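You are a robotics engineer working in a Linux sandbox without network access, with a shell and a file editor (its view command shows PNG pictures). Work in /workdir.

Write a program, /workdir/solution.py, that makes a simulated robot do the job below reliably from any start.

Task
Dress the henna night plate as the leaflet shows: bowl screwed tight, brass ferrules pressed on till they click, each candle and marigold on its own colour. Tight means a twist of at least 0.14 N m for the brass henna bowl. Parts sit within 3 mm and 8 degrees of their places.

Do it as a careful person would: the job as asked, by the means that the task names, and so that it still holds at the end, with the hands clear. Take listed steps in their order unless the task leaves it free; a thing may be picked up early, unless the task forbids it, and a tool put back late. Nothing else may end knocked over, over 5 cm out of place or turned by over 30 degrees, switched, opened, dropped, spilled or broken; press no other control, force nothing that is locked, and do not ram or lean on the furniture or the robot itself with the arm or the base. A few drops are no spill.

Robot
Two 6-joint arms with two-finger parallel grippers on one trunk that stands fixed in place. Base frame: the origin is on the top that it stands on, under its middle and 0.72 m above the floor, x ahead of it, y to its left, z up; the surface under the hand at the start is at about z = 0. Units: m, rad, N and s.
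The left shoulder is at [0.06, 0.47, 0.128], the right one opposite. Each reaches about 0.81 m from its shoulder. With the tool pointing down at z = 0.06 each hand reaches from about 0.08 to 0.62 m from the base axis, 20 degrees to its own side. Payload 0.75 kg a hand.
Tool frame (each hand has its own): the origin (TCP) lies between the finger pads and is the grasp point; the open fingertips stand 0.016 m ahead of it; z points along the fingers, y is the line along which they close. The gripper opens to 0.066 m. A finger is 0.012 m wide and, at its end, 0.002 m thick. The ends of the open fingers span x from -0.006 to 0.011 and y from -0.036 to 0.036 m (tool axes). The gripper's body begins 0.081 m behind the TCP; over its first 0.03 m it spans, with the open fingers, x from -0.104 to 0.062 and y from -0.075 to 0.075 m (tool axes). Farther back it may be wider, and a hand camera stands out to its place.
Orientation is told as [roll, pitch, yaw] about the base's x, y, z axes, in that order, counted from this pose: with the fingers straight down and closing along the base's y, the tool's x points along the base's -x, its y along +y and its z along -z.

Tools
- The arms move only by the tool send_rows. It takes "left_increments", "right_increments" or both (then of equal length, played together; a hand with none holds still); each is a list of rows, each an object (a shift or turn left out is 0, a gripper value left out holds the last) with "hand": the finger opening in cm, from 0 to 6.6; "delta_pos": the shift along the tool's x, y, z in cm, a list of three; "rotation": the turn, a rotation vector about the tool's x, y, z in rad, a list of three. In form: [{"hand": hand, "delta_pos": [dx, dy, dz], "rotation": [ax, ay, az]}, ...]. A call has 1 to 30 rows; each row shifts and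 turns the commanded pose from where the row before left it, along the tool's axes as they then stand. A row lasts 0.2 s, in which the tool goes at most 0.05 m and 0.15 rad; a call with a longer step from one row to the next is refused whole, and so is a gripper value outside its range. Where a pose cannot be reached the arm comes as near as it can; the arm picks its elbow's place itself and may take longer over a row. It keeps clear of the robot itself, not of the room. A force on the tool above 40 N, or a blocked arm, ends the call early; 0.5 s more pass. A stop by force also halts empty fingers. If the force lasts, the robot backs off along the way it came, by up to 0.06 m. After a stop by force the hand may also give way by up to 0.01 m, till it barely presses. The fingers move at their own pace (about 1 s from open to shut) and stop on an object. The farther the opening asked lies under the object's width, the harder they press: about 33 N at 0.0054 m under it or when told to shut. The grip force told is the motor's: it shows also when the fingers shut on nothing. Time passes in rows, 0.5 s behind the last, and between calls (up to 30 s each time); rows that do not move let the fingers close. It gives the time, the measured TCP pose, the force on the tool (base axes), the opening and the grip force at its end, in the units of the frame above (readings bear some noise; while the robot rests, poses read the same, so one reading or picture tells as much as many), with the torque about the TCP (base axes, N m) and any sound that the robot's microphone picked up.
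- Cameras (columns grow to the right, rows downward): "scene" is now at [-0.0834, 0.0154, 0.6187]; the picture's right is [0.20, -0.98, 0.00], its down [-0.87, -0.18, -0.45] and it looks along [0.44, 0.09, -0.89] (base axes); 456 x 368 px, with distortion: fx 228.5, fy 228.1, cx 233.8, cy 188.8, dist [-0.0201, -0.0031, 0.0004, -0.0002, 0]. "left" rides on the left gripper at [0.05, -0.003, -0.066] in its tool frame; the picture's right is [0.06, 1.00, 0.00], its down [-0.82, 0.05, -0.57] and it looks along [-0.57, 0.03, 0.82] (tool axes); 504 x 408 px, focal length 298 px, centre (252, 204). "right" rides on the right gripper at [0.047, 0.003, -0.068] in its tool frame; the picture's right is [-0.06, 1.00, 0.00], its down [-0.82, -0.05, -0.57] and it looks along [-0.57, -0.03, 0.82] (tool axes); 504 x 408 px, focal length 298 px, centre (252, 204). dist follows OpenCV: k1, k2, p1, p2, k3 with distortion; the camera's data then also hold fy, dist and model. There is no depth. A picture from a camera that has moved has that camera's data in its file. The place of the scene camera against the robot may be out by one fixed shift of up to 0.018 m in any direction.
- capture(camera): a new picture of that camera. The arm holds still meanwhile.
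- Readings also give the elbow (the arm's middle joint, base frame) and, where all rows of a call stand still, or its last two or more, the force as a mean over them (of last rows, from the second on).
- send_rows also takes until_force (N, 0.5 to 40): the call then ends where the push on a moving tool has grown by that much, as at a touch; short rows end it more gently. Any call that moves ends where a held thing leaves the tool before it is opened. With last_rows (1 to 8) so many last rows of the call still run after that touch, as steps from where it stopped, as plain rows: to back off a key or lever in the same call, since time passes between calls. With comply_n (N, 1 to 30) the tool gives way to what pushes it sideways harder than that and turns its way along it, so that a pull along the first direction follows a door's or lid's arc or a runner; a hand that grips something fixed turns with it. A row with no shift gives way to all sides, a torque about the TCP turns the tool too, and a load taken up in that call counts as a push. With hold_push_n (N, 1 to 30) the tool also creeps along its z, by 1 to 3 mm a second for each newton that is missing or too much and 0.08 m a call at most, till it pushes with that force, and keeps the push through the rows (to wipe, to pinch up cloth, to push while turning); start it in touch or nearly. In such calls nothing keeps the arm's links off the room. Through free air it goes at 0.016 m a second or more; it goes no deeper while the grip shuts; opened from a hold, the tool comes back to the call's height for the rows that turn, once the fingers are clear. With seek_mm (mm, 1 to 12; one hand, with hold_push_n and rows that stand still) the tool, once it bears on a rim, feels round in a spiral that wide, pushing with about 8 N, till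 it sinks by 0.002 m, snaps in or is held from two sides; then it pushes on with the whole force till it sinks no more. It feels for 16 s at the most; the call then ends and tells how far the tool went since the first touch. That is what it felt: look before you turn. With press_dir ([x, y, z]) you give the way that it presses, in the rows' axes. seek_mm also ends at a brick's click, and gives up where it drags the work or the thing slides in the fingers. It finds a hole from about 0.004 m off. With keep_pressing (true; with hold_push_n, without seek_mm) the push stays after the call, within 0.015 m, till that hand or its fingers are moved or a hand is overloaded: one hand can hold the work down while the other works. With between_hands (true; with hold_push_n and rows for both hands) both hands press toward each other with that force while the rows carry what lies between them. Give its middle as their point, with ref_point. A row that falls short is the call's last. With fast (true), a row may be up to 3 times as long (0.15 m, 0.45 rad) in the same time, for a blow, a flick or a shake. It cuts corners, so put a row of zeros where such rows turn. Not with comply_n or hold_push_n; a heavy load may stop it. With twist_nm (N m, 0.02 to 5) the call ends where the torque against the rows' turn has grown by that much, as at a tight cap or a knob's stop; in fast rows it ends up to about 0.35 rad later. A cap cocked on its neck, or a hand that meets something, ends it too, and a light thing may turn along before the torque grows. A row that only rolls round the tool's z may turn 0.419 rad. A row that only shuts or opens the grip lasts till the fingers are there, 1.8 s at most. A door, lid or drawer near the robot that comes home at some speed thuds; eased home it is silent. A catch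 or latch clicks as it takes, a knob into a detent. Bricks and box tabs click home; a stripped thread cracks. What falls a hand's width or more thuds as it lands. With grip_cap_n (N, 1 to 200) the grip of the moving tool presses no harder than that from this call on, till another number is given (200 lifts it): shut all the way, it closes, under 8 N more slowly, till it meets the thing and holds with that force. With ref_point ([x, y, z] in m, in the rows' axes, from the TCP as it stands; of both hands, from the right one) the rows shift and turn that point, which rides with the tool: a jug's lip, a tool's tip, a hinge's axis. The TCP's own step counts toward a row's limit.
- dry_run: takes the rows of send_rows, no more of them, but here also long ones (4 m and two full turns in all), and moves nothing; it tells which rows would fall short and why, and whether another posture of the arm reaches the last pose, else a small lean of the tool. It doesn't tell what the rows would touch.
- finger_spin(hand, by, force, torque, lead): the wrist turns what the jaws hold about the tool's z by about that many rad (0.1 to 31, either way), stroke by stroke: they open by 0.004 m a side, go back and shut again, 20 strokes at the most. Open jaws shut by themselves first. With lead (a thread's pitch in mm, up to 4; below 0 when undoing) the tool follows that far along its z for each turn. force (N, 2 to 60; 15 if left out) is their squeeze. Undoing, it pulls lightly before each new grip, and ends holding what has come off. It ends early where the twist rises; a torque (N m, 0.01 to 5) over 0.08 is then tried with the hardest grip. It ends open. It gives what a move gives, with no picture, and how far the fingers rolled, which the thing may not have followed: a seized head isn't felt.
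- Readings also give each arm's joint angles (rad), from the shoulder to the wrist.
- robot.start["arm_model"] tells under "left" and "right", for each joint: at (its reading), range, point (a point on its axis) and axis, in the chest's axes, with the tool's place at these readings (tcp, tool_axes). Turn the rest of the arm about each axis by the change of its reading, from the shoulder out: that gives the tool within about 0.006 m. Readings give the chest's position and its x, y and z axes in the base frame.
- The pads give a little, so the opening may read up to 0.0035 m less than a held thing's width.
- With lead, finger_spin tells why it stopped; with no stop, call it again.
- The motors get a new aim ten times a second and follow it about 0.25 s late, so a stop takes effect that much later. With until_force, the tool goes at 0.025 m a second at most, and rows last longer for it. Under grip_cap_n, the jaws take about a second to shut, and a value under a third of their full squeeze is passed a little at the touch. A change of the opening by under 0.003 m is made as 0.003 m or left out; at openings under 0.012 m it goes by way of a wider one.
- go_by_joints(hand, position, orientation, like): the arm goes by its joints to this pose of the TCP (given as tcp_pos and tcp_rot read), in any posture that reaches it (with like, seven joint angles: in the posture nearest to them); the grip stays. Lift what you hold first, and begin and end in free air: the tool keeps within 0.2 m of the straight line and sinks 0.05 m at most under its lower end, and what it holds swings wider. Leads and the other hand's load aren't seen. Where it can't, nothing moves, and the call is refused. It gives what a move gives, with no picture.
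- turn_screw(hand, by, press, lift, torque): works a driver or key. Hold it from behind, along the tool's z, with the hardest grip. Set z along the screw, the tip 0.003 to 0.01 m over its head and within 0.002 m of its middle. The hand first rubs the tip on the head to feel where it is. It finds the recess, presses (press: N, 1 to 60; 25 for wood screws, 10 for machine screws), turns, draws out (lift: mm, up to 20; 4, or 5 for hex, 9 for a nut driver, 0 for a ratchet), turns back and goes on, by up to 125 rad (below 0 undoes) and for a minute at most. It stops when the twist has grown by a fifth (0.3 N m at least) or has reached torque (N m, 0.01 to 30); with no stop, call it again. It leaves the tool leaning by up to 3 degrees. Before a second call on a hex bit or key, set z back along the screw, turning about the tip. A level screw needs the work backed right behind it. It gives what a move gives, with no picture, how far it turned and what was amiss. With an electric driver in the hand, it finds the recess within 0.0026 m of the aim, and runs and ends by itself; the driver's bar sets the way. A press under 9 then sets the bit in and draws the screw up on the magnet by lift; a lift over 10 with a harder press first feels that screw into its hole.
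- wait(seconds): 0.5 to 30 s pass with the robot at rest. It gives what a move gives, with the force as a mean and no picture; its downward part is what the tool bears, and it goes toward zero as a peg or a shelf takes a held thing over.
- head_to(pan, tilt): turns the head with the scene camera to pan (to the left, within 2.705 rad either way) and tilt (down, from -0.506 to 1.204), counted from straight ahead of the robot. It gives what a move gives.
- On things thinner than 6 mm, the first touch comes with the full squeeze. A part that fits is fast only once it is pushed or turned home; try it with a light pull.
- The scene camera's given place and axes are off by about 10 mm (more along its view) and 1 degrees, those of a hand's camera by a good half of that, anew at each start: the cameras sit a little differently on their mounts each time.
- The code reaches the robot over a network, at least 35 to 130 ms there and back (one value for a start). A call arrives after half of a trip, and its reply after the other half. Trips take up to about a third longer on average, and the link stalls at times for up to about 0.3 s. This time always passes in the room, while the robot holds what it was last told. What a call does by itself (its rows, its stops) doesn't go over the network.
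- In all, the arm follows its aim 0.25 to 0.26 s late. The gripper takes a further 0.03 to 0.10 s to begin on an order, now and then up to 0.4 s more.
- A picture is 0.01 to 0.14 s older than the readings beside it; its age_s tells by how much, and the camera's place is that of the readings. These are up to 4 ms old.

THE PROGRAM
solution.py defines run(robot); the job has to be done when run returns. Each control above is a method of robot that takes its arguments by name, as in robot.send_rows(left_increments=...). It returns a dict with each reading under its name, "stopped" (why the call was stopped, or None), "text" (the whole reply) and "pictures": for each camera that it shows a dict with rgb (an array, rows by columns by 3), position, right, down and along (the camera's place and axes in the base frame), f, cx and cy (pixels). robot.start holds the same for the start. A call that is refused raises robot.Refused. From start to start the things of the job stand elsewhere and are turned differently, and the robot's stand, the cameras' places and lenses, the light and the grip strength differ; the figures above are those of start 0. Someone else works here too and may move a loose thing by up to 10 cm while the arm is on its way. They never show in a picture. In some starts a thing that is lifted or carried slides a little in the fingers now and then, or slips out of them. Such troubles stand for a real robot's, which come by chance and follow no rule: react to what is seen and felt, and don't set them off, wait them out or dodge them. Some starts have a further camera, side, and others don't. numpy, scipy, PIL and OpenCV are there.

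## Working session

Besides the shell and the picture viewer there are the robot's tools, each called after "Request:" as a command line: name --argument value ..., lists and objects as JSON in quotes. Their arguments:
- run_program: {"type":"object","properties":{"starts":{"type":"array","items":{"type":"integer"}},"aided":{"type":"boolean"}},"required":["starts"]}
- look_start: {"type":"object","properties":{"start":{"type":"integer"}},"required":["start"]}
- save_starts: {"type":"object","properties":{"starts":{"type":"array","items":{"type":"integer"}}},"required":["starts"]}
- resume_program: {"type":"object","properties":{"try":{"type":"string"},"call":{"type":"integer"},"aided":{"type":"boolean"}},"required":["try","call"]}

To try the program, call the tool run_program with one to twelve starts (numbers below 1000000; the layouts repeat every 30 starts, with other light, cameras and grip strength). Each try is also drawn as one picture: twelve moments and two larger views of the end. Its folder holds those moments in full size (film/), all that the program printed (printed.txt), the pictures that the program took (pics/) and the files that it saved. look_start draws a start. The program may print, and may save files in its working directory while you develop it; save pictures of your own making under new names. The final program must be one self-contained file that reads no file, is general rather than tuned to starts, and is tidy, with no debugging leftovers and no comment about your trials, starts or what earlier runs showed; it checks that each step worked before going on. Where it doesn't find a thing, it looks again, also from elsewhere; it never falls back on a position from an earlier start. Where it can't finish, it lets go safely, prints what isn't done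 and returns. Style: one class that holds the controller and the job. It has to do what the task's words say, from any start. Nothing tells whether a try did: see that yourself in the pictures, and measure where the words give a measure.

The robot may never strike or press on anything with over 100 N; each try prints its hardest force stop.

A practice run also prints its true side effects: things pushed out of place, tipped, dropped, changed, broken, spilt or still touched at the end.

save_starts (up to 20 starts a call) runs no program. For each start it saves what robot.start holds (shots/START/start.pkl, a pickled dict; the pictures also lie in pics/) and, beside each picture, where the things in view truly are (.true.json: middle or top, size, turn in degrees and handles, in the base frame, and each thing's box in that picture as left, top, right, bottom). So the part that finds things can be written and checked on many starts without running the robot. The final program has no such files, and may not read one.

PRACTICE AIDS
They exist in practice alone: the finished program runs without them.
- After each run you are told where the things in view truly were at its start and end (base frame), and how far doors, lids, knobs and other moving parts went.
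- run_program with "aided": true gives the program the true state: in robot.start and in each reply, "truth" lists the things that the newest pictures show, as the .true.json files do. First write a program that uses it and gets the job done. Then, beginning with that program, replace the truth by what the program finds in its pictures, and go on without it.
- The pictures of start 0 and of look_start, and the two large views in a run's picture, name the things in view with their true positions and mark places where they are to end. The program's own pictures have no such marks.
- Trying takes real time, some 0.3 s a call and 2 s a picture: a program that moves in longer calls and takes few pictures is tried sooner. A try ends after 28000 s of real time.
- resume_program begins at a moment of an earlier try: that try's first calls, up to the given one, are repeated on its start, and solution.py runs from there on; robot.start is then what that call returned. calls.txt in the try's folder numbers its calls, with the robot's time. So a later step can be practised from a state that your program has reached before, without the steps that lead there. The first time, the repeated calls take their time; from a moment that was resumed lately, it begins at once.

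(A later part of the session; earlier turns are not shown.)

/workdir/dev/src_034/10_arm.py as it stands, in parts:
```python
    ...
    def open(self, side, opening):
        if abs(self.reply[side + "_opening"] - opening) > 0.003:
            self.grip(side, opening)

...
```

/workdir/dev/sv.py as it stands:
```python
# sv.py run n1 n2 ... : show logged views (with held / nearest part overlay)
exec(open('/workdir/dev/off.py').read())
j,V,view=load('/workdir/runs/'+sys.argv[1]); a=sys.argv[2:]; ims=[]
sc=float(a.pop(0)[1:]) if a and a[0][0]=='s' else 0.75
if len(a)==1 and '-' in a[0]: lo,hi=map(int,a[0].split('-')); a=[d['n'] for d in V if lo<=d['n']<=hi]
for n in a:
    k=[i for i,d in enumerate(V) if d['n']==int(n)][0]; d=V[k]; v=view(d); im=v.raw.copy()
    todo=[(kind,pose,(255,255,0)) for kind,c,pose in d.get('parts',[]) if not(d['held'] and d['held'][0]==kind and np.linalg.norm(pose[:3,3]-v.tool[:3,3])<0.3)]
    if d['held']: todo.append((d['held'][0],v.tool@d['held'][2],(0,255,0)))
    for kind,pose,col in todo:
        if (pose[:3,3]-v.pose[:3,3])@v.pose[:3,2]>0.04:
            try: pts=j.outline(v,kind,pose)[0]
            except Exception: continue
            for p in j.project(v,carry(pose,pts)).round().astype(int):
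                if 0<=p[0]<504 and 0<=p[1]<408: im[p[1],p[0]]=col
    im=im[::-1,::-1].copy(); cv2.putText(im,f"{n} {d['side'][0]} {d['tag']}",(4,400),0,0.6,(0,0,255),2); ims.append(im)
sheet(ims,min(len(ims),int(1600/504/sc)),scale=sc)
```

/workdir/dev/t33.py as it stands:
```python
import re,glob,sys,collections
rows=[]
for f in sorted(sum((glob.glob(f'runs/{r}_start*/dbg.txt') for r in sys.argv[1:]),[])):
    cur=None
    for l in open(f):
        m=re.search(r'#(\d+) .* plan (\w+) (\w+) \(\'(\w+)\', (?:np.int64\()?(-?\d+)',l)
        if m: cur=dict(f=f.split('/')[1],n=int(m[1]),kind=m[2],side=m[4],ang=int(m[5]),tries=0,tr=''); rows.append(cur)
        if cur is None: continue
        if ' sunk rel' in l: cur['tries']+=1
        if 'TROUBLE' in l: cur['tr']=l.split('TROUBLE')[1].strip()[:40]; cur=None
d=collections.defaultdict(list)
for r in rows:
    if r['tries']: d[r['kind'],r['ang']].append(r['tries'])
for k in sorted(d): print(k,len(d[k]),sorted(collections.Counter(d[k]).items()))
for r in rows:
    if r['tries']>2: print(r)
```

View /workdir/dev/a.png

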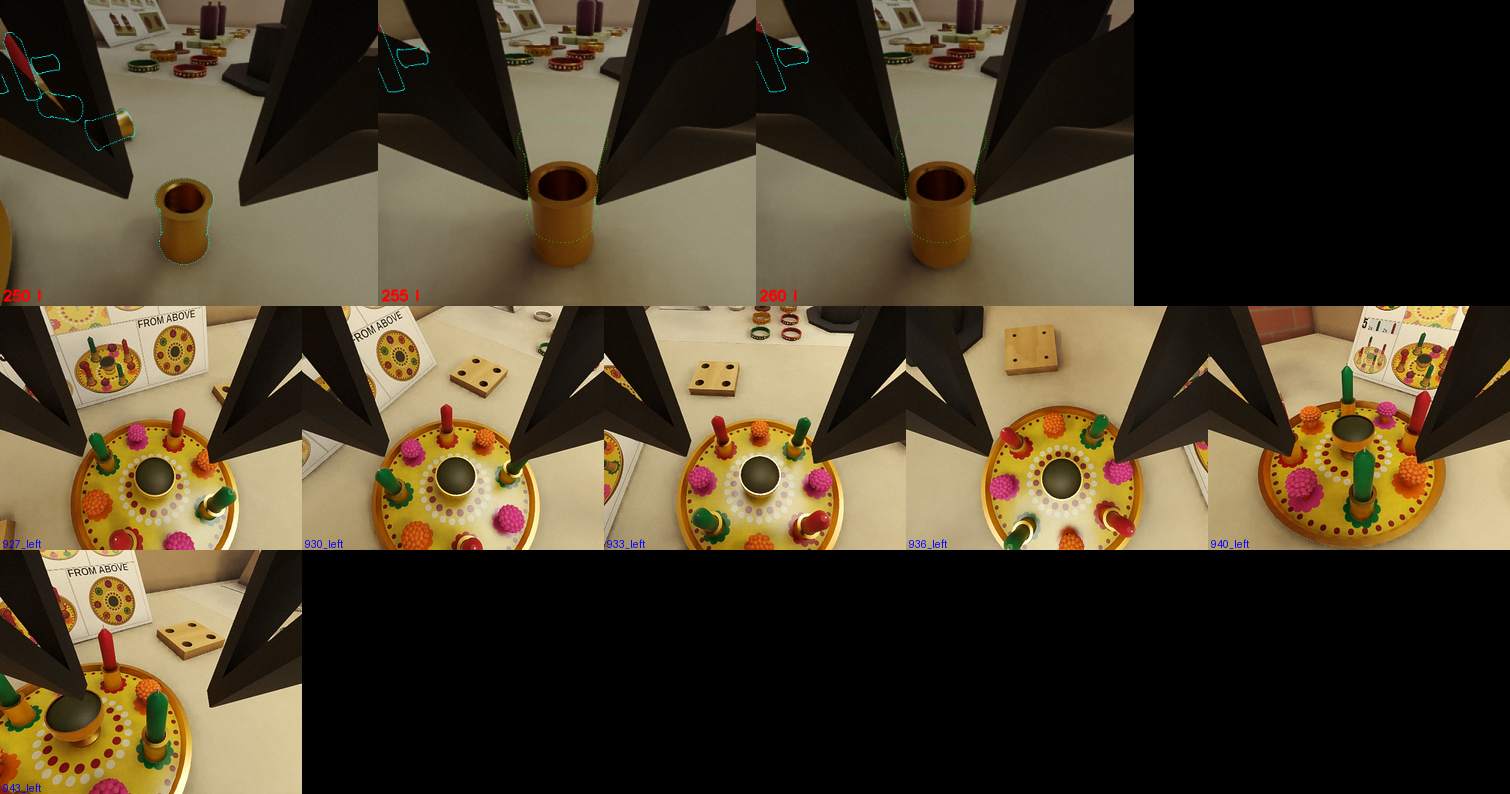

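Request:
run_program --starts '[50,51,52,53,54,55,56,57,58,59]'

```text
start 50: the program ran to its end; ended at 1490 s after 980 calls; force stops 0; side effects: none; picture: runs/036_start50/film.png
truly, at the start (base frame, m): henna night plate middle [0.268, 0.044, 0.011], turned -90.0 degrees; candle middle [0.385, -0.145, 0.039], turned 180.0 degrees; plastic marigold middle [0.319, 0.235, 0.018], turned 3.0 degrees; candle middle [0.445, -0.145, 0.039], turned 180.0 degrees; plastic marigold middle [0.07, 0.144, 0.018], turned -12.0 degrees; candle middle [0.385, -0.205, 0.039], turned 180.0 degrees; plastic marigold middle [0.188, 0.247, 0.018], turned -24.0 degrees; candle middle [0.445, -0.205, 0.039], turned 180.0 degrees; plastic marigold middle [0.45, 0.247, 0.018], turned -164.0 degrees; brass henna bowl middle [0.089, 0.316, 0.025], turned -40.0 degrees; candle ferrule middle [0.281, -0.145, 0.013], turned 3.0 degrees; candle ferrule middle [0.241, -0.219, 0.013], turned -43.0 degrees; candle ferrule middle [0.092, 0.011, 0.013], turned -118.0 degrees; candle ferrule middle [0.144, -0.14, 0.013], turned 44.0 degrees; leaflet middle [0.592, 0.003, 0.133], turned -92.0 degrees
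truly, at the end (base frame, m): henna night plate middle [0.266, 0.047, 0.011], turned -91.0 degrees; candle middle [0.326, -0.015, 0.058], turned -166.0 degrees; plastic marigold middle [0.265, -0.041, 0.024], turned 46.0 degrees; candle middle [0.204, -0.013, 0.058], turned -152.0 degrees; plastic marigold middle [0.178, 0.048, 0.024], turned -103.0 degrees; candle middle [0.206, 0.109, 0.058], turned -161.0 degrees; plastic marigold middle [0.267, 0.135, 0.024], turned -15.0 degrees; candle middle [0.327, 0.107, 0.058], turned -105.0 degrees; plastic marigold middle [0.354, 0.046, 0.024], turned 114.0 degrees; brass henna bowl middle [0.266, 0.047, 0.029], turned -28.0 degrees; candle ferrule middle [0.328, 0.107, 0.021], turned 108.0 degrees; candle ferrule middle [0.204, -0.013, 0.021], turned -59.0 degrees; candle ferrule middle [0.326, -0.015, 0.021], turned 59.0 degrees; candle ferrule middle [0.206, 0.109, 0.021], turned 31.0 degrees; lac bangle middle [0.32, -0.395, 0.006], turned -90.0 degrees; lac bangle middle [0.225, -0.395, 0.006], turned -90.0 degrees
The plate is dressed.

start 51: the program ran to its end; ended at 1365 s after 917 calls; force stops 0; side effects: none; picture: runs/036_start51/film.png
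truly, at the start (base frame, m): henna night plate middle [0.256, 0.023, 0.011], turned -7.0 degrees; candle middle [0.385, -0.195, 0.039], turned 180.0 degrees; plastic marigold middle [0.218, 0.403, 0.018], turned 159.0 degrees; candle middle [0.445, -0.195, 0.039], turned 180.0 degrees; plastic marigold middle [0.062, 0.112, 0.018], turned 126.0 degrees; candle middle [0.385, -0.255, 0.039], turned 180.0 degrees; plastic marigold middle [0.122, 0.223, 0.018], turned 145.0 degrees; candle middle [0.445, -0.255, 0.039], turned 180.0 degrees; plastic marigold middle [0.476, 0.381, 0.018], turned 125.0 degrees; brass henna bowl middle [0.457, 0.282, 0.025], turned 156.0 degrees; candle ferrule middle [0.38, -0.343, 0.013], turned -151.0 degrees; candle ferrule middle [0.213, -0.202, 0.013], turned -99.0 degrees; candle ferrule middle [0.469, 0.151, 0.013], turned 126.0 degrees; candle ferrule middle [0.302, -0.178, 0.013], turned 3.0 degrees; leaflet middle [0.615, -0.028, 0.133], turned -93.0 degrees; lac bangle middle [0.32, -0.445, 0.006], turned -90.0 degrees
truly, at the end (base frame, m): henna night plate middle [0.253, 0.025, 0.011], turned -8.0 degrees; candle middle [0.321, 0.076, 0.058], turned -130.0 degrees; plastic marigold middle [0.34, 0.013, 0.024], turned 131.0 degrees; candle middle [0.201, 0.093, 0.058], turned -144.0 degrees; plastic marigold middle [0.265, 0.112, 0.024], turned 72.0 degrees; candle middle [0.184, -0.027, 0.058], turned -139.0 degrees; plastic marigold middle [0.166, 0.037, 0.024], turned 161.0 degrees; candle middle [0.305, -0.044, 0.058], turned -144.0 degrees; plastic marigold middle [0.241, -0.063, 0.024], turned 56.0 degrees; brass henna bowl middle [0.253, 0.025, 0.029], turned 118.0 degrees; candle ferrule middle [0.184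, -0.027, 0.021], turned 32.0 degrees; candle ferrule middle [0.321, 0.076, 0.021], turned -101.0 degrees; candle ferrule middle [0.305, -0.044, 0.021], turned -165.0 degrees; candle ferrule middle [0.201, 0.093, 0.021], turned 44.0 degrees; lac bangle middle [0.32, -0.445, 0.006], turned -90.0 degrees; lac bangle middle [0.225, -0.445, 0.006], turned -90.0 degrees
The plate is dressed.

start 52: the program ran to its end; ended at 1407 s after 938 calls; force stops 0; side effects: none; picture: runs/036_start52/film.png
truly, at the start (base frame, m): henna night plate middle [0.247, 0.014, 0.011], turned 81.0 degrees; candle middle [0.385, -0.195, 0.039], turned 180.0 degrees; plastic marigold middle [0.047, 0.124, 0.018], turned 105.0 degrees; candle middle [0.445, -0.195, 0.039], turned 180.0 degrees; plastic marigold middle [0.26, 0.396, 0.02], turned -172.0 degrees; candle middle [0.385, -0.255, 0.039], turned 180.0 degrees; candle middle [0.445, -0.255, 0.039], turned 180.0 degrees; plastic marigold middle [0.37, 0.285, 0.018], turned -145.0 degrees; brass henna bowl middle [0.52, 0.315, 0.025], turned 98.0 degrees; candle ferrule middle [0.508, -0.314, 0.013], turned -113.0 degrees; candle ferrule middle [0.217, -0.244, 0.013], turned -102.0 degrees; candle ferrule middle [0.438, -0.001, 0.013], turned -105.0 degrees; candle ferrule middle [0.392, -0.337, 0.013], turned 138.0 degrees; leaflet middle [0.578, 0.024, 0.133], turned -88.0 degrees; lac bangle middle [0.32, -0.445, 0.006], turned -90.0 degrees; lac bangle middle [0.225, -0.445, 0.006], turned -90.0 degrees
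truly, at the end (base frame, m): henna night plate middle [0.241, 0.024, 0.011], turned 81.0 degrees; candle middle [0.292, -0.045, 0.058], turned -163.0 degrees; plastic marigold middle [0.255, 0.112, 0.024], turned 45.0 degrees; candle middle [0.172, -0.026, 0.058], turned -137.0 degrees; plastic marigold middle [0.329, 0.011, 0.024], turned 128.0 degrees; candle middle [0.191, 0.094, 0.058], turned -164.0 degrees; plastic marigold middle [0.228, -0.062, 0.024], turned -16.0 degrees; candle middle [0.311, 0.075, 0.058], turned -70.0 degrees; plastic marigold middle [0.154, 0.038, 0.024], turned -179.0 degrees; brass henna bowl middle [0.241, 0.024, 0.029], turned 44.0 degrees; candle ferrule middle [0.191, 0.094, 0.021], turned 16.0 degrees; candle ferrule middle [0.311, 0.075, 0.021], turned -47.0 degrees; candle ferrule middle [0.172, -0.026, 0.021], turned 113.0 degrees; candle ferrule middle [0.292, -0.045, 0.021], turned -153.0 degrees; lac bangle middle [0.32, -0.445, 0.006], turned -90.0 degrees; lac bangle middle [0.225, -0.445, 0.006], turned -90.0 degrees
Trying again: the ferrule isn't where it was
The plate is dressed.

start 53: the program ran to its end; ended at 1181 s after 845 calls; force stops 0; side effects: none; picture: runs/036_start53/film.png
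truly, at the start (base frame, m): henna night plate middle [0.333, 0.133, 0.011], turned -88.0 degrees; candle middle [0.385, -0.095, 0.039], turned 180.0 degrees; plastic marigold middle [0.384, 0.349, 0.018], turned 102.0 degrees; candle middle [0.445, -0.095, 0.039], turned 180.0 degrees; plastic marigold middle [0.442, 0.479, 0.018], turned -49.0 degrees; candle middle [0.385, -0.155, 0.039], turned 180.0 degrees; plastic marigold middle [0.093, 0.118, 0.018], turned -87.0 degrees; candle middle [0.445, -0.155, 0.039], turned 180.0 degrees; plastic marigold middle [0.112, 0.218, 0.018], turned 54.0 degrees; brass henna bowl middle [0.326, 0.445, 0.025], turned 174.0 degrees; candle ferrule middle [0.433, -0.274, 0.013], turned 152.0 degrees; candle ferrule middle [0.222, -0.221, 0.013], turned 143.0 degrees; candle ferrule middle [0.249, -0.045, 0.013], turned 59.0 degrees; candle ferrule middle [0.285, -0.148, 0.013], turned 106.0 degrees; leaflet middle [0.599, 0.116, 0.133], turned -85.0 degrees; lac bangle middle [0.32, -0.345, 0.006], turned -90.0 degrees
truly, at the end (base frame, m): henna night plate middle [0.323, 0.141, 0.011], turned -87.0 degrees; candle middle [0.259, 0.199, 0.058], turned -153.0 degrees; plastic marigold middle [0.319, 0.229, 0.024], turned -10.0 degrees; candle middle [0.38, 0.205, 0.058], turned -173.0 degrees; plastic marigold middle [0.236, 0.136, 0.024], turned -100.0 degrees; candle middle [0.387, 0.084, 0.058], turned 166.0 degrees; plastic marigold middle [0.328, 0.053, 0.024], turned -100.0 degrees; candle middle [0.265, 0.077, 0.058], turned -146.0 degrees; plastic marigold middle [0.411, 0.145, 0.024], turned -83.0 degrees; brass henna bowl middle [0.323, 0.141, 0.029], turned 133.0 degrees; candle ferrule middle [0.38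, 0.205, 0.021], turned -98.0 degrees; candle ferrule middle [0.387, 0.084, 0.021], turned -1.0 degrees; candle ferrule middle [0.266, 0.077, 0.021], turned 36.0 degrees; candle ferrule middle [0.259, 0.198, 0.021], turned 59.0 degrees; kara bangle middle [0.32, -0.44, 0.008], turned -90.0 degrees; lac bangle middle [0.225, -0.44, 0.006], turned -90.0 degrees
The plate is dressed.

start 54: the program ran to its end; ended at 1407 s after 967 calls; force stops 0; side effects: none; picture: runs/036_start54/film.png
truly, at the start (base frame, m): henna night plate middle [0.323, 0.041, 0.011], turned -4.0 degrees; candle middle [0.385, -0.195, 0.039], turned 180.0 degrees; plastic marigold middle [0.151, 0.268, 0.018], turned 143.0 degrees; candle middle [0.445, -0.195, 0.039], turned 180.0 degrees; plastic marigold middle [0.406, 0.418, 0.018], turned -170.0 degrees; candle middle [0.385, -0.255, 0.039], turned 180.0 degrees; plastic marigold middle [0.059, 0.241, 0.018], turned -166.0 degrees; candle middle [0.445, -0.255, 0.039], turned 180.0 degrees; plastic marigold middle [0.334, 0.244, 0.018], turned 131.0 degrees; brass henna bowl middle [0.421, 0.331, 0.025], turned 165.0 degrees; candle ferrule middle [0.135, 0.053, 0.013], turned -64.0 degrees; candle ferrule middle [0.149, -0.171, 0.013], turned -44.0 degrees; candle ferrule middle [0.479, -0.374, 0.013], turned -33.0 degrees; candle ferrule middle [0.404, -0.152, 0.013], turned 60.0 degrees; leaflet middle [0.586, -0.033, 0.133], turned -88.0 degrees; lac bangle middle [0.32, -0.445, 0.006], turned -90.0 degrees
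truly, at the end (base frame, m): henna night plate middle [0.323, 0.039, 0.011], turned -5.0 degrees; candle middle [0.389, 0.095, 0.058], turned 89.0 degrees; plastic marigold middle [0.41, 0.032, 0.024], turned 37.0 degrees; candle middle [0.267, 0.105, 0.058], turned -129.0 degrees; plastic marigold middle [0.331, 0.127, 0.024], turned 68.0 degrees; candle middle [0.257, -0.016, 0.058], turned -145.0 degrees; plastic marigold middle [0.235, 0.047, 0.024], turned -161.0 degrees; candle middle [0.378, -0.027, 0.058], turned -155.0 degrees; plastic marigold middle [0.315, -0.048, 0.024], turned -45.0 degrees; brass henna bowl middle [0.323, 0.039, 0.029], turned 118.0 degrees; candle ferrule middle [0.378, -0.026, 0.021], turned -108.0 degrees; candle ferrule middle [0.389, 0.095, 0.021], turned -84.0 degrees; candle ferrule middle [0.267, 0.105, 0.021], turned 150.0 degrees; candle ferrule middle [0.257, -0.016, 0.021], turned 72.0 degrees; lac bangle middle [0.32, -0.445, 0.006], turned -90.0 degrees; lac bangle middle [0.225, -0.445, 0.006], turned -90.0 degrees
Trying again: the ferrule isn't properly in the hand
Trying again: the arm can't back off
The plate is dressed.

start 55: the program ran to its end; ended at 1350 s after 922 calls; force stops 0; side effects: none; picture: runs/036_start55/film.png
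truly, at the start (base frame, m): henna night plate middle [0.344, 0.013, 0.011], turned -95.0 degrees; candle middle [0.385, -0.195, 0.039], turned 180.0 degrees; plastic marigold middle [0.162, 0.121, 0.018], turned 134.0 degrees; candle middle [0.445, -0.195, 0.039], turned 180.0 degrees; plastic marigold middle [0.494, 0.324, 0.018], turned 100.0 degrees; candle middle [0.385, -0.255, 0.039], turned 180.0 degrees; plastic marigold middle [0.102, 0.209, 0.018], turned -96.0 degrees; candle middle [0.445, -0.255, 0.039], turned 180.0 degrees; plastic marigold middle [0.322, 0.21, 0.018], turned 147.0 degrees; brass henna bowl middle [0.409, 0.302, 0.025], turned -4.0 degrees; candle ferrule middle [0.072, -0.096, 0.013], turned -66.0 degrees; candle ferrule middle [0.535, -0.31, 0.013], turned -42.0 degrees; candle ferrule middle [0.459, -0.325, 0.013], turned -170.0 degrees; candle ferrule middle [0.142, -0.092, 0.013], turned -65.0 degrees; leaflet middle [0.606, -0.004, 0.133], turned -94.0 degrees; lac bangle middle [0.32, -0.445, 0.006], turned -90.0 degrees
truly, at the end (base frame, m): henna night plate middle [0.342, 0.01, 0.011], turned -96.0 degrees; candle middle [0.396, -0.057, 0.058], turned -172.0 degrees; plastic marigold middle [0.333, -0.077, 0.024], turned 127.0 degrees; candle middle [0.275, -0.044, 0.058], turned -147.0 degrees; plastic marigold middle [0.429, 0.001, 0.024], turned 132.0 degrees; candle middle [0.287, 0.076, 0.058], turned -166.0 degrees; plastic marigold middle [0.351, 0.097, 0.024], turned -153.0 degrees; candle middle [0.408, 0.064, 0.058], turned -104.0 degrees; plastic marigold middle [0.254, 0.019, 0.024], turned 43.0 degrees; brass henna bowl middle [0.342, 0.01, 0.029], turned 34.0 degrees; candle ferrule middle [0.408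, 0.064, 0.021], turned 98.0 degrees; candle ferrule middle [0.275, -0.044, 0.021], turned 55.0 degrees; candle ferrule middle [0.396, -0.057, 0.021], turned 108.0 degrees; candle ferrule middle [0.287, 0.077, 0.021], turned -14.0 degrees; lac bangle middle [0.32, -0.445, 0.006], turned -90.0 degrees; lac bangle middle [0.225, -0.445, 0.006], turned -90.0 degrees
Trying again: the marigold isn't where it was
The plate is dressed.

start 56: the program ran to its end; ended at 1340 s after 920 calls; force stops 0; side effects: none; picture: runs/036_start56/film.png
truly, at the start (base frame, m): henna night plate middle [0.365, 0.024, 0.011], turned -89.0 degrees; candle middle [0.385, -0.195, 0.039], turned 180.0 degrees; plastic marigold middle [0.196, -0.105, 0.018], turned -27.0 degrees; candle middle [0.445, -0.195, 0.039], turned 180.0 degrees; plastic marigold middle [0.494, 0.285, 0.018], turned -14.0 degrees; candle middle [0.385, -0.255, 0.039], turned 180.0 degrees; plastic marigold middle [0.367, 0.224, 0.018], turned -152.0 degrees; candle middle [0.445, -0.255, 0.039], turned 180.0 degrees; plastic marigold middle [0.266, 0.195, 0.018], turned 36.0 degrees; brass henna bowl middle [0.363, 0.426, 0.025], turned 139.0 degrees; candle ferrule middle [0.077, -0.175, 0.013], turned -36.0 degrees; candle ferrule middle [0.461, -0.297, 0.013], turned -27.0 degrees; candle ferrule middle [0.318, -0.137, 0.013], turned 23.0 degrees; candle ferrule middle [0.148, -0.21, 0.013], turned 40.0 degrees; leaflet middle [0.629, -0.025, 0.133], turned -89.0 degrees; lac bangle middle [0.32, -0.445, 0.006], turned -90.0 degrees
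truly, at the end (base frame, m): henna night plate middle [0.362, 0.022, 0.011], turned -89.0 degrees; candle middle [0.424, -0.038, 0.058], turned -174.0 degrees; plastic marigold middle [0.364, -0.065, 0.024], turned -62.0 degrees; candle middle [0.302, -0.04, 0.058], turned -154.0 degrees; plastic marigold middle [0.275, 0.021, 0.024], turned 34.0 degrees; candle middle [0.301, 0.082, 0.058], turned -149.0 degrees; plastic marigold middle [0.361, 0.11, 0.024], turned 105.0 degrees; candle middle [0.422, 0.084, 0.058], turned -109.0 degrees; plastic marigold middle [0.451, 0.024, 0.024], turned 82.0 degrees; brass henna bowl middle [0.362, 0.022, 0.029], turned -6.0 degrees; candle ferrule middle [0.424, -0.038, 0.021], turned -99.0 degrees; candle ferrule middle [0.302, -0.04, 0.021], turned 9.0 degrees; candle ferrule middle [0.422, 0.084, 0.021], turned 150.0 degrees; candle ferrule middle [0.301, 0.082, 0.021], turned -161.0 degrees; lac bangle middle [0.32, -0.445, 0.006], turned -90.0 degrees; lac bangle middle [0.225, -0.445, 0.006], turned -90.0 degrees
The plate is dressed.

start 57: the program ran to its end; ended at 1327 s after 931 calls; force stops 0; side effects: none; picture: runs/036_start57/film.png
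truly, at the start (base frame, m): henna night plate middle [0.364, 0.021, 0.011], turned -90.0 degrees; candle middle [0.385, -0.145, 0.039], turned 180.0 degrees; plastic marigold middle [0.275, 0.426, 0.018], turned 100.0 degrees; candle middle [0.445, -0.145, 0.039], turned 180.0 degrees; plastic marigold middle [0.409, 0.382, 0.018], turned 150.0 degrees; candle middle [0.385, -0.205, 0.039], turned 180.0 degrees; plastic marigold middle [0.148, 0.163, 0.018], turned 83.0 degrees; candle middle [0.445, -0.205, 0.039], turned 180.0 degrees; plastic marigold middle [0.435, 0.189, 0.018], turned -123.0 degrees; brass henna bowl middle [0.32, 0.209, 0.025], turned -151.0 degrees; candle ferrule middle [0.201, -0.03, 0.013], turned -3.0 degrees; candle ferrule middle [0.337, -0.266, 0.013], turned 87.0 degrees; candle ferrule middle [0.529, -0.219, 0.013], turned 84.0 degrees; candle ferrule middle [0.284, -0.163, 0.013], turned -166.0 degrees; leaflet middle [0.615, 0.114, 0.133], turned -92.0 degrees; lac bangle middle [0.32, -0.395, 0.006], turned -90.0 degrees
truly, at the end (base frame, m): henna night plate middle [0.366, 0.033, 0.011], turned -90.0 degrees; candle middle [0.426, -0.028, 0.058], turned -175.0 degrees; plastic marigold middle [0.366, 0.12, 0.024], turned 100.0 degrees; candle middle [0.427, 0.093, 0.058], turned 125.0 degrees; plastic marigold middle [0.278, 0.033, 0.024], turned -157.0 degrees; candle middle [0.305, 0.094, 0.058], turned -135.0 degrees; plastic marigold middle [0.365, -0.055, 0.024], turned 88.0 degrees; candle middle [0.304, -0.028, 0.058], turned -155.0 degrees; plastic marigold middle [0.454, 0.032, 0.024], turned -158.0 degrees; brass henna bowl middle [0.366, 0.033, 0.029], turned 104.0 degrees; candle ferrule middle [0.427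, 0.093, 0.021], turned 35.0 degrees; candle ferrule middle [0.426, -0.028, 0.021], turned 83.0 degrees; candle ferrule middle [0.305, 0.094, 0.021], turned 110.0 degrees; candle ferrule middle [0.304, -0.028, 0.021], turned -28.0 degrees; lac bangle middle [0.32, -0.395, 0.006], turned -90.0 degrees; lac bangle middle [0.225, -0.395, 0.006], turned -90.0 degrees
The plate is dressed.

start 58: the program ran to its end; ended at 1455 s after 964 calls; force stops 0; side effects: none; picture: runs/036_start58/film.png
truly, at the start (base frame, m): henna night plate middle [0.329, 0.01, 0.011], turned -89.0 degrees; candle middle [0.385, -0.195, 0.039], turned 180.0 degrees; plastic marigold middle [0.406, 0.318, 0.018], turned 120.0 degrees; candle middle [0.445, -0.195, 0.039], turned 180.0 degrees; plastic marigold middle [0.175, 0.337, 0.018], turned -41.0 degrees; candle middle [0.385, -0.255, 0.039], turned 180.0 degrees; plastic marigold middle [0.295, 0.189, 0.018], turned -84.0 degrees; candle middle [0.445, -0.255, 0.039], turned 180.0 degrees; plastic marigold middle [0.367, 0.388, 0.018], turned -71.0 degrees; brass henna bowl middle [0.421, 0.226, 0.025], turned -120.0 degrees; candle ferrule middle [0.564, -0.235, 0.013], turned -17.0 degrees; candle ferrule middle [0.25, -0.221, 0.013], turned 131.0 degrees; candle ferrule middle [0.085, -0.054, 0.013], turned 165.0 degrees; candle ferrule middle [0.566, -0.301, 0.013], turned -96.0 degrees; leaflet middle [0.615, 0.061, 0.133], turned -92.0 degrees; lac bangle middle [0.32, -0.445, 0.006], turned -90.0 degrees
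truly, at the end (base frame, m): henna night plate middle [0.325, 0.009, 0.011], turned -88.0 degrees; candle middle [0.262, 0.067, 0.058], turned -163.0 degrees; plastic marigold middle [0.323, 0.096, 0.024], turned -3.0 degrees; candle middle [0.266, -0.054, 0.058], turned -152.0 degrees; plastic marigold middle [0.413, 0.012, 0.024], turned 8.0 degrees; candle middle [0.388, -0.05, 0.058], turned -164.0 degrees; plastic marigold middle [0.328, -0.079, 0.024], turned -63.0 degrees; candle middle [0.384, 0.072, 0.058], turned -108.0 degrees; plastic marigold middle [0.237, 0.006, 0.024], turned -100.0 degrees; brass henna bowl middle [0.325, 0.009, 0.029], turned -143.0 degrees; candle ferrule middle [0.266, -0.054, 0.021], turned -86.0 degrees; candle ferrule middle [0.388, -0.05, 0.021], turned 13.0 degrees; candle ferrule middle [0.262, 0.067, 0.021], turned 84.0 degrees; candle ferrule middle [0.384, 0.071, 0.021], turned 134.0 degrees; lac bangle middle [0.32, -0.445, 0.006], turned -90.0 degrees; lac bangle middle [0.225, -0.445, 0.006], turned -90.0 degrees
The plate is dressed.

start 59: the program ran to its end; ended at 1491 s after 1001 calls; force stops 0; side effects: none; picture: runs/036_start59/film.png
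truly, at the start (base frame, m): henna night plate middle [0.299, 0.083, 0.011], turned 0.0 degrees; candle middle [0.385, -0.145, 0.039], turned 180.0 degrees; plastic marigold middle [0.273, 0.485, 0.018], turned -100.0 degrees; candle middle [0.445, -0.145, 0.039], turned 180.0 degrees; plastic marigold middle [0.067, 0.336, 0.018], turned 36.0 degrees; candle middle [0.385, -0.205, 0.039], turned 180.0 degrees; plastic marigold middle [0.081, 0.242, 0.018], turned 13.0 degrees; candle middle [0.445, -0.205, 0.039], turned 180.0 degrees; plastic marigold middle [0.069, 0.11, 0.018], turned 42.0 degrees; brass henna bowl middle [0.473, 0.331, 0.025], turned 31.0 degrees; candle ferrule middle [0.435, -0.101, 0.013], turned -172.0 degrees; candle ferrule middle [0.12, -0.172, 0.013], turned -115.0 degrees; candle ferrule middle [0.275, -0.111, 0.013], turned -118.0 degrees; candle ferrule middle [0.38, -0.102, 0.013], turned -92.0 degrees; leaflet middle [0.585, -0.052, 0.133], turned -91.0 degrees; lac bangle middle [0.32, -0.395, 0.006], turned -90.0 degrees
truly, at the end (base frame, m): henna night plate middle [0.296, 0.08, 0.011], turned 0.0 degrees; candle middle [0.235, 0.02, 0.058], turned -156.0 degrees; plastic marigold middle [0.208, 0.08, 0.024], turned -31.0 degrees; candle middle [0.236, 0.141, 0.058], turned 165.0 degrees; plastic marigold middle [0.297, 0.168, 0.024], turned 151.0 degrees; candle middle [0.357, 0.141, 0.058], turned -115.0 degrees; plastic marigold middle [0.385, 0.08, 0.024], turned 13.0 degrees; candle middle [0.357, 0.019, 0.058], turned -156.0 degrees; plastic marigold middle [0.296, -0.008, 0.024], turned -2.0 degrees; brass henna bowl middle [0.296, 0.08, 0.029], turned -10.0 degrees; candle ferrule middle [0.357, 0.141, 0.021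], turned 115.0 degrees; candle ferrule middle [0.235, 0.02, 0.021], turned -119.0 degrees; candle ferrule middle [0.357, 0.019, 0.021], turned -43.0 degrees; candle ferrule middle [0.236, 0.141, 0.021], turned 155.0 degrees; lac bangle middle [0.32, -0.395, 0.006], turned -90.0 degrees; lac bangle middle [0.225, -0.395, 0.006], turned -90.0 degrees
Trying again: stopped in row 4 (right hand): the held thing left the tool; the commanded pose is now the measured one
Trying again: stopped in row 6 (right hand): the held thing left the tool; the commanded pose is now the measured one
The plate is dressed.
```

```bash
cd /workdir && f() { grep -B$2 -A$3 "TROUBLE" runs/$1/dbg.txt | grep -v CHECKPOINT | sed 's/array//g; s/np.int64//g; s/  */ /g' | cut -c1-150; }; echo == 54; f 036_start54 5 7; for r in 036_start59 035_start43 035_start46; do echo == $r; f $r 4 4 | grep -v "TEXT\|RECOVER"; done; python3 dev/t33.py 036 | tail -8
```

```text
== 54
#318 t522 plan ferrule brass ('right', (20), False) 0.28 None
#322 t528 standing ferrule [-0.6 -0.1 0.2] [-0.0026 -0.0012 1. ] q 0.86 col 0.71 low 0.0007
#325 t532 at r [ 291.8 -165.1 25.9] roll 1.12 F [-3.4, -5.4, -0.1] M [0.17, -0.06, 0.08] op 0.042 0.0 
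#326 t533 shut r [ 291.7 -164.2 25.7] roll 1.11 F [-1.5, -5.6, 0.5] M [0.21, -0.02, 0.06] op 0.0254 32.5 
#328 t535 held ferrule [ 5.2 0.3 18.1] [-0.296 -0.014 -0.955] q 0.19 op 0.0246
#328 t535 TROUBLE the ferrule isn't properly in the hand
#328 t535 RECOVER
#333 t543 held ferrule [ 3.1 0.1 11.9] [-0.293 -0.003 -0.956] q 0.21 op 0.0246
#334 t544 near r foot [165.2 -79.4 17.3] roll 1.13 F [-3.3, -7.6, 23.3] M [-0.39, 0.06, -0.08] op 0.0246 33.1 
#335 t547 down r foot [166.6 -77.6 10.8] roll 1.13 F [-1.0, -6.1, 22.9] M [-0.45, -0.16, -0.05] op 0.0246 32.8 
#345 t560 inspect ferrule brass [ 0.1665 -0.0781 0.0277] -> [ 0.165 -0.0791 0.0177] [-0.0025 -0.0015 1. ] q 0.51 None
#345 t560 openness [0.01 0.16] 1.17
--
#404 t656 shut r [ 484.9 -383.1 20.2] roll 0.85 F [-10.4, -1.3, 4.4] M [0.06, 0.04, 0.01] op 0.0254 33.0 
#406 t658 held ferrule [ 3.1 0.4 12.9] [-0.77 -0.003 -0.638] q 0.77 op 0.0254
#410 t669 held ferrule [ 2.3 0.4 16.8] [-0.795 -0.002 -0.606] q 0.73 op 0.0246
#411 t670 near r foot [164.3 -85. 5.4] roll 2.77 F [-1.5, -10.4, 0.5] M [0.24, 0.09, 0.02] op 0.0246 33.3 
#412 t672 down r foot [163.8 -85.1 0.2] roll 2.77 F [-0.1, 4.8, 8.7] M [-0.15, 0.1, -0.07] op 0.0246 32.9 
#413 t674 TROUBLE the arm can't back off
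#413 t674 RECOVER
#420 t683 inspect ferrule brass [ 0.1638 -0.0849 0.0172] -> [ 0.1639 -0.0843 0.0171] [-0.0008 -0.0029 1. ] q 0.51 None
#420 t683 openness [0.6 0.41] 2.01
#420 t683 plan ferrule brass ('left', (20), False) 0.44 None
#425 t695 standing ferrule [-0.4 0.4 0.6] [-0.0003 0.0031 1. ] q 0.77 col 0.70 low 0.0007
#427 t698 at l [163.7 -84. 24.5] roll 0.10 F [-2.3, 9.4, 0.9] M [0.13, 0.1, 0.03] op 0.0418 0.1 
== 036_start59
#312 t479 standing ferrule [-0.4 -0.1 0.9] [-0.484 -0.8749 -0.0165] q 0.84 col 0.87 low 0.0000
#314 t482 at r [ 276.4 -109.7 20.5] roll -0.01 F [3.7, 7.1, -2.4] M [-0.17, 0.04, 0.01] op 0.042 0.1 
#315 t483 shut r [ 276.8 -109.9 21.5] roll -0.01 F [4.8, 8.6, 0.6] M [-0.23, 0.08, 0.04] op 0.0252 32.8 
#316 t485 TROUBLE stopped in row 4 (right hand): the held thing left the tool; the commanded pose is now the measured one
#325 t495 inspect ferrule brass [ 0.2781 -0.1094 0.017 ] -> [ 0.2791 -0.1109 0.0134] [-0.4929 -0.8701 -0.0004] q 0.09 None
#331 t506 inspect ferrule brass [ 0.2705 -0.1264 0.0131] -> [ 0.2707 -0.1264 0.013 ] [-0.4896 -0.8719 -0.0052] q 0.54 None
--
#561 t911 at r [185. -83.9 20.8] roll -2.28 F [-3.5, -5.0, 2.1] M [0.02, 0.15, 0.0] op 0.0416 0.0 
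#562 t912 shut r [185.4 -83.8 20.5] roll -2.28 F [-0.2, -1.7, 2.0] M [-0.02, 0.18, 0.15] op 0.0252 33.2 
#564 t913 held ferrule [ 3.9 -0.1 7.2] [ 0.618 0.005 -0.786] q 0.81 op 0.0252
#566 t916 TROUBLE stopped in row 6 (right hand): the held thing left the tool; the commanded pose is now the measured one
#575 t928 inspect ferrule brass [ 0.1825 -0.0843 0.017 ] -> [ 0.1824 -0.0817 0.0174] [-0.0006 0.0002 1. ] q 0.00 None
#581 t935 inspect ferrule brass [ 0.1466 -0.0502 0.0173] -> [ 0.1465 -0.0503 0.0173] [ 0.0023 -0.0012 1. ] q 0.55 None
== 035_start43
#252 t417 at r [ 165.1 -202.3 21. ] roll 1.50 F [0.5, 1.2, 3.6] M [-0.19, 0.02, -0.15] op 0.042 0.2 
#253 t418 shut r [ 164.9 -202.6 20.3] roll 1.49 F [0.1, -2.4, 3.0] M [0.19, -0.01, 0.07] op 0.0252 32.8 
#255 t419 held ferrule [3.5 0.4 7.2] [-0.278 -0.036 -0.96 ] q 0.40 op 0.0252
#257 t424 TROUBLE stopped in row 11 (right hand): the held thing left the tool; the commanded pose is now the measured one
#266 t434 inspect ferrule brass [ 0.1859 -0.1183 0.017 ] -> [ 0.1856 -0.1164 0.0121] [ 0.8802 0.4746 -0.0012] q 0.05 None
#273 t448 inspect ferrule brass [ 0.1634 -0.1336 0.0136] -> [ 0.1635 -0.1338 0.0135] [-0.6218 -0.7831 -0.0079] q 0.55 None
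== 035_start46
#535 t906 at r [ 161. -175.4 21.3] roll 2.47 F [-0.9, 6.0, -4.0] M [-0.09, -0.22, -0.05] op 0.042 0.0 
#536 t907 shut r [ 160.8 -176.5 21.3] roll 2.47 F [-2.3, 5.1, -0.2] M [-0.13, -0.13, -0.18] op 0.0252 32.5 
#538 t909 held ferrule [4.2 0.1 7.4] [ 0.64 0.01 -0.768] q 0.83 op 0.0252
#540 t912 TROUBLE stopped in row 6 (right hand): the held thing left the tool; the commanded pose is now the measured one
#549 t923 inspect ferrule brass [ 0.161 -0.1766 0.017 ] -> [ 0.1617 -0.1769 0.0169] [0.0001 0.0001 1. ] q 0.00 None
#556 t935 inspect ferrule brass [ 0.2256 -0.2292 0.0138] -> [ 0.226 -0.2294 0.0137] [-0.8751 -0.4839 -0.0056] q 0.54 None
('marigold', 30) 34 [(1, 30), (2, 3), (5, 1)]
('marigold', 40) 6 [(1, 5), (2, 1)]
{'f': '036_start50', 'n': 761, 'kind': 'candle', 'side': 'right', 'ang': 20, 'tries': 3, 'tr': ''}
{'f': '036_start54', 'n': 745, 'kind': 'candle', 'side': 'right', 'ang': 30, 'tries': 6, 'tr': ''}
{'f': '036_start54', 'n': 886, 'kind': 'candle', 'side': 'left', 'ang': 50, 'tries': 4, 'tr': ''}
{'f': '036_start56', 'n': 547, 'kind': 'marigold', 'side': 'left', 'ang': 30, 'tries': 5, 'tr': ''}
{'f': '036_start57', 'n': 764, 'kind': 'candle', 'side': 'left', 'ang': 50, 'tries': 5, 'tr': ''}
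{'f': '036_start59', 'n': 841, 'kind': 'candle', 'side': 'right', 'ang': 30, 'tries': 3, 'tr': ''}
```

```bash
cd /workdir && python3 - <<'E'
import glob,re,collections
c=collections.Counter()
for f in sorted(glob.glob('runs/0[23]*_start*/dbg.txt')):
    kind=None
    for l in open(f):
        m=re.search(r' plan (\w+) ',l)
        if m: kind=m[1]
        if 'TROUBLE' in l:
            t=l.split('TROUBLE')[1].strip()
            t='left the tool' if 'left the tool' in t else t[:50]
            if f>='runs/029': c[kind,t]+=1
for k,v in sorted(c.items(),key=str): print(k,v)
E
sed -n '/#745 /,/#830 /p' runs/036_start54/dbg.txt | grep -v CHECKPOINT | grep -E "held|sunk|seek|over|plan" | sed 's/array//g; s/np.int64//g; s/  */ /g' | cut -c1-110 | head -44
```

```text
('bowl', "the bowl isn't where it was") 1
('candle', "the candle doesn't go into its place") 3
('candle', "the candle doesn't sit in its place") 7
('ferrule', "the arm can't back off") 1
('ferrule', "the ferrule doesn't click") 1
('ferrule', "the ferrule isn't on its stud") 1
('ferrule', "the ferrule isn't properly in the hand") 3
('ferrule', "the ferrule isn't where it was") 6
('ferrule', "the pose is out of the arm's reach") 2
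('ferrule', 'left the tool') 5
('ferrule', 'no grip gets the ferrule to its place') 8
('marigold', "the marigold doesn't sit in its place") 1
('marigold', "the marigold isn't properly in the hand") 3
('marigold', "the marigold isn't where it was") 3
('marigold', 'the fingers missed the marigold') 1
#745 t1157 plan candle green ('right', (30), False) 0.27 None
#754 t1170 held candle [ 2.7 0.1 10.8] [-0.467 0.004 -0.884] q 0.77 op 0.0168
#758 t1180 held candle [4. 0.2 9.4] [-0.445 0.004 -0.895] q 0.87 op 0.0168
#759 t1181 over rel [-0.8 -0.3 40.3] [0.2 0.1] F [-3.7, -10.9, -2.2] 
#760 t1181 held candle [4.1 0.2 9.3] [-0.444 0.004 -0.896] q 0.83 op 0.0168
#762 t1183 over rel [ 0.2 -0.3 36. ] [-0. -0.1] F [-2.5, -10.7, -1.4] 
#771 t1190 held candle [4.5 0.3 6.4] [-0.262 0.005 -0.965] q 0.67 op 0.0168
#771 t1190 sunk rel [-5.6 -8.1 19. ] [6.5 8.9] F [0.4, 2.2, 7.2] 
#774 t1193 over rel [ 1.1 0.1 38.4] [-0.3 0. ] F [-4.6, -15.7, -3.4] 
#775 t1193 held candle [4.7 0.3 8.5] [-0.435 0.003 -0.9 ] q 0.86 op 0.0168
#780 t1198 over rel [-0.8 -0.5 40.2] [0.2 0.2] F [0.5, 2.7, -4.5] 
#785 t1202 held candle [4. 0.3 8.9] [-0.558 0.002 -0.83 ] q 0.89 op 0.0168
#785 t1202 sunk rel [ 1.9 2.5 33.3] [-3.9 -6. ] F [0.8, 0.0, 8.4] 
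#787 t1204 over rel [ 0.1 0.2 42. ] [ 0.1 -0.1] F [3.6, 13.0, -0.8] 
#788 t1204 held candle [ 2.9 0.3 10.1] [-0.573 -0.001 -0.82 ] q 0.86 op 0.0168
#789 t1206 over rel [-0.4 0. 37.2] [-0.2 0.2] F [4.4, 12.5, -0.5] 
#797 t1211 held candle [4.5 0.3 6.5] [-0.368 0.002 -0.93 ] q 0.67 op 0.0168
#797 t1211 sunk rel [-5.6 -8.9 18.3] [ 7.7 10.8] F [-0.3, 0.2, 5.7] 
#800 t1215 over rel [ 0.3 0.1 38.4] [-0.2 -0.1] F [-4.3, -13.5, -2.0] 
#801 t1215 held candle [5. 0.3 7.7] [-0.528 -0. -0.849] q 0.90 op 0.0168
#806 t1220 over rel [-0.5 0.4 36.1] [ 0. -0.] F [0.6, 1.8, -5.1] 
#810 t1222 held candle [3.6 0.3 9. ] [-0.606 -0.003 -0.796] q 0.92 op 0.0168
#810 t1222 sunk rel [ 0.4 1.4 32.9] [-2.6 -3.9] F [0.4, -0.4, 6.6] 
#813 t1226 over rel [-0.1 -0.1 41.6] [0. 0.1] F [2.6, 11.3, -0.9] 
#814 t1226 held candle [ 3. 0.2 10.2] [-0.605 -0.008 -0.796] q 0.86 op 0.0168
#817 t1228 over rel [ 0. -0.3 35.9] [ 0.1 -0.1] F [0.5, 2.0, -4.9] 
#825 t1234 held candle [4.4 0.3 6.4] [-0.393 -0.004 -0.92 ] q 0.61 op 0.0168
#825 t1234 sunk rel [ -6.6 -10. 18.2] [ 8.3 11.5] F [-0.6, -0.8, 4.2] 
#828 t1238 over rel [-0.4 0.2 42.9] [0.1 0.1] F [3.9, 15.9, 1.0] 
#829 t1238 held candle [4.6 0.3 7.9] [-0.578 -0.005 -0.816] q 0.89 op 0.0168
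#831 t1240 over rel [-0.1 -0. 37. ] [ 0.2 -0.1] F [2.5, 12.3, -1.4] 
#840 t1247 held candle [4. 0.3 8.7] [-0.645 -0.006 -0.764] q 0.87 op 0.0168
#840 t1247 sunk rel [ 1.7 2.6 15.4] [-2.4 -3.8] F [0.2, 0.2, 5.2] 
#850 t1261 plan candle red ('right', (20), False) 0.07 None
#859 t1275 held candle [ 1.6 0.2 10.3] [-0.299 -0.011 -0.954] q 0.75 op 0.0166
#862 t1282 held candle [2.5 0.2 9.1] [-0.287 -0.008 -0.958] q 0.79 op 0.0166
#863 t1284 over rel [ 0.5 -0.8 42. ] [0.1 0.3] F [-0.4, 1.1, 3.0] 
#864 t1284 held candle [2.5 0.2 9.1] [-0.285 -0.007 -0.958] q 0.86 op 0.0166
#868 t1288 over rel [ 0.3 -0.3 36.9] [ 0. -0.] F [0.8, 2.2, -3.6] 
#876 t1294 held candle [ 2. 0.2 11.1] [-0.385 -0.008 -0.923] q 0.83 op 0.0166
#876 t1294 sunk rel [ 2.1 3.7 13.2] [-3.3 -5. ] F [0.3, 1.1, 3.5] 
#886 t1307 plan candle red ('left', (50), False) 1.39 None
#898 t1326 held candle [ 3.2 0.2 11. ] [-0.755 0.013 -0.655] q 0.90 op 0.0168
#902 t1337 held candle [ 3. 0.2 11.2] [-0.753 0.005 -0.658] q 0.84 op 0.0168
```

```bash
cd /workdir && python3 dev/sv.py 036_start54 s0.78 760 771 775 785 797 810 825 840
```

```text
(no output)
```

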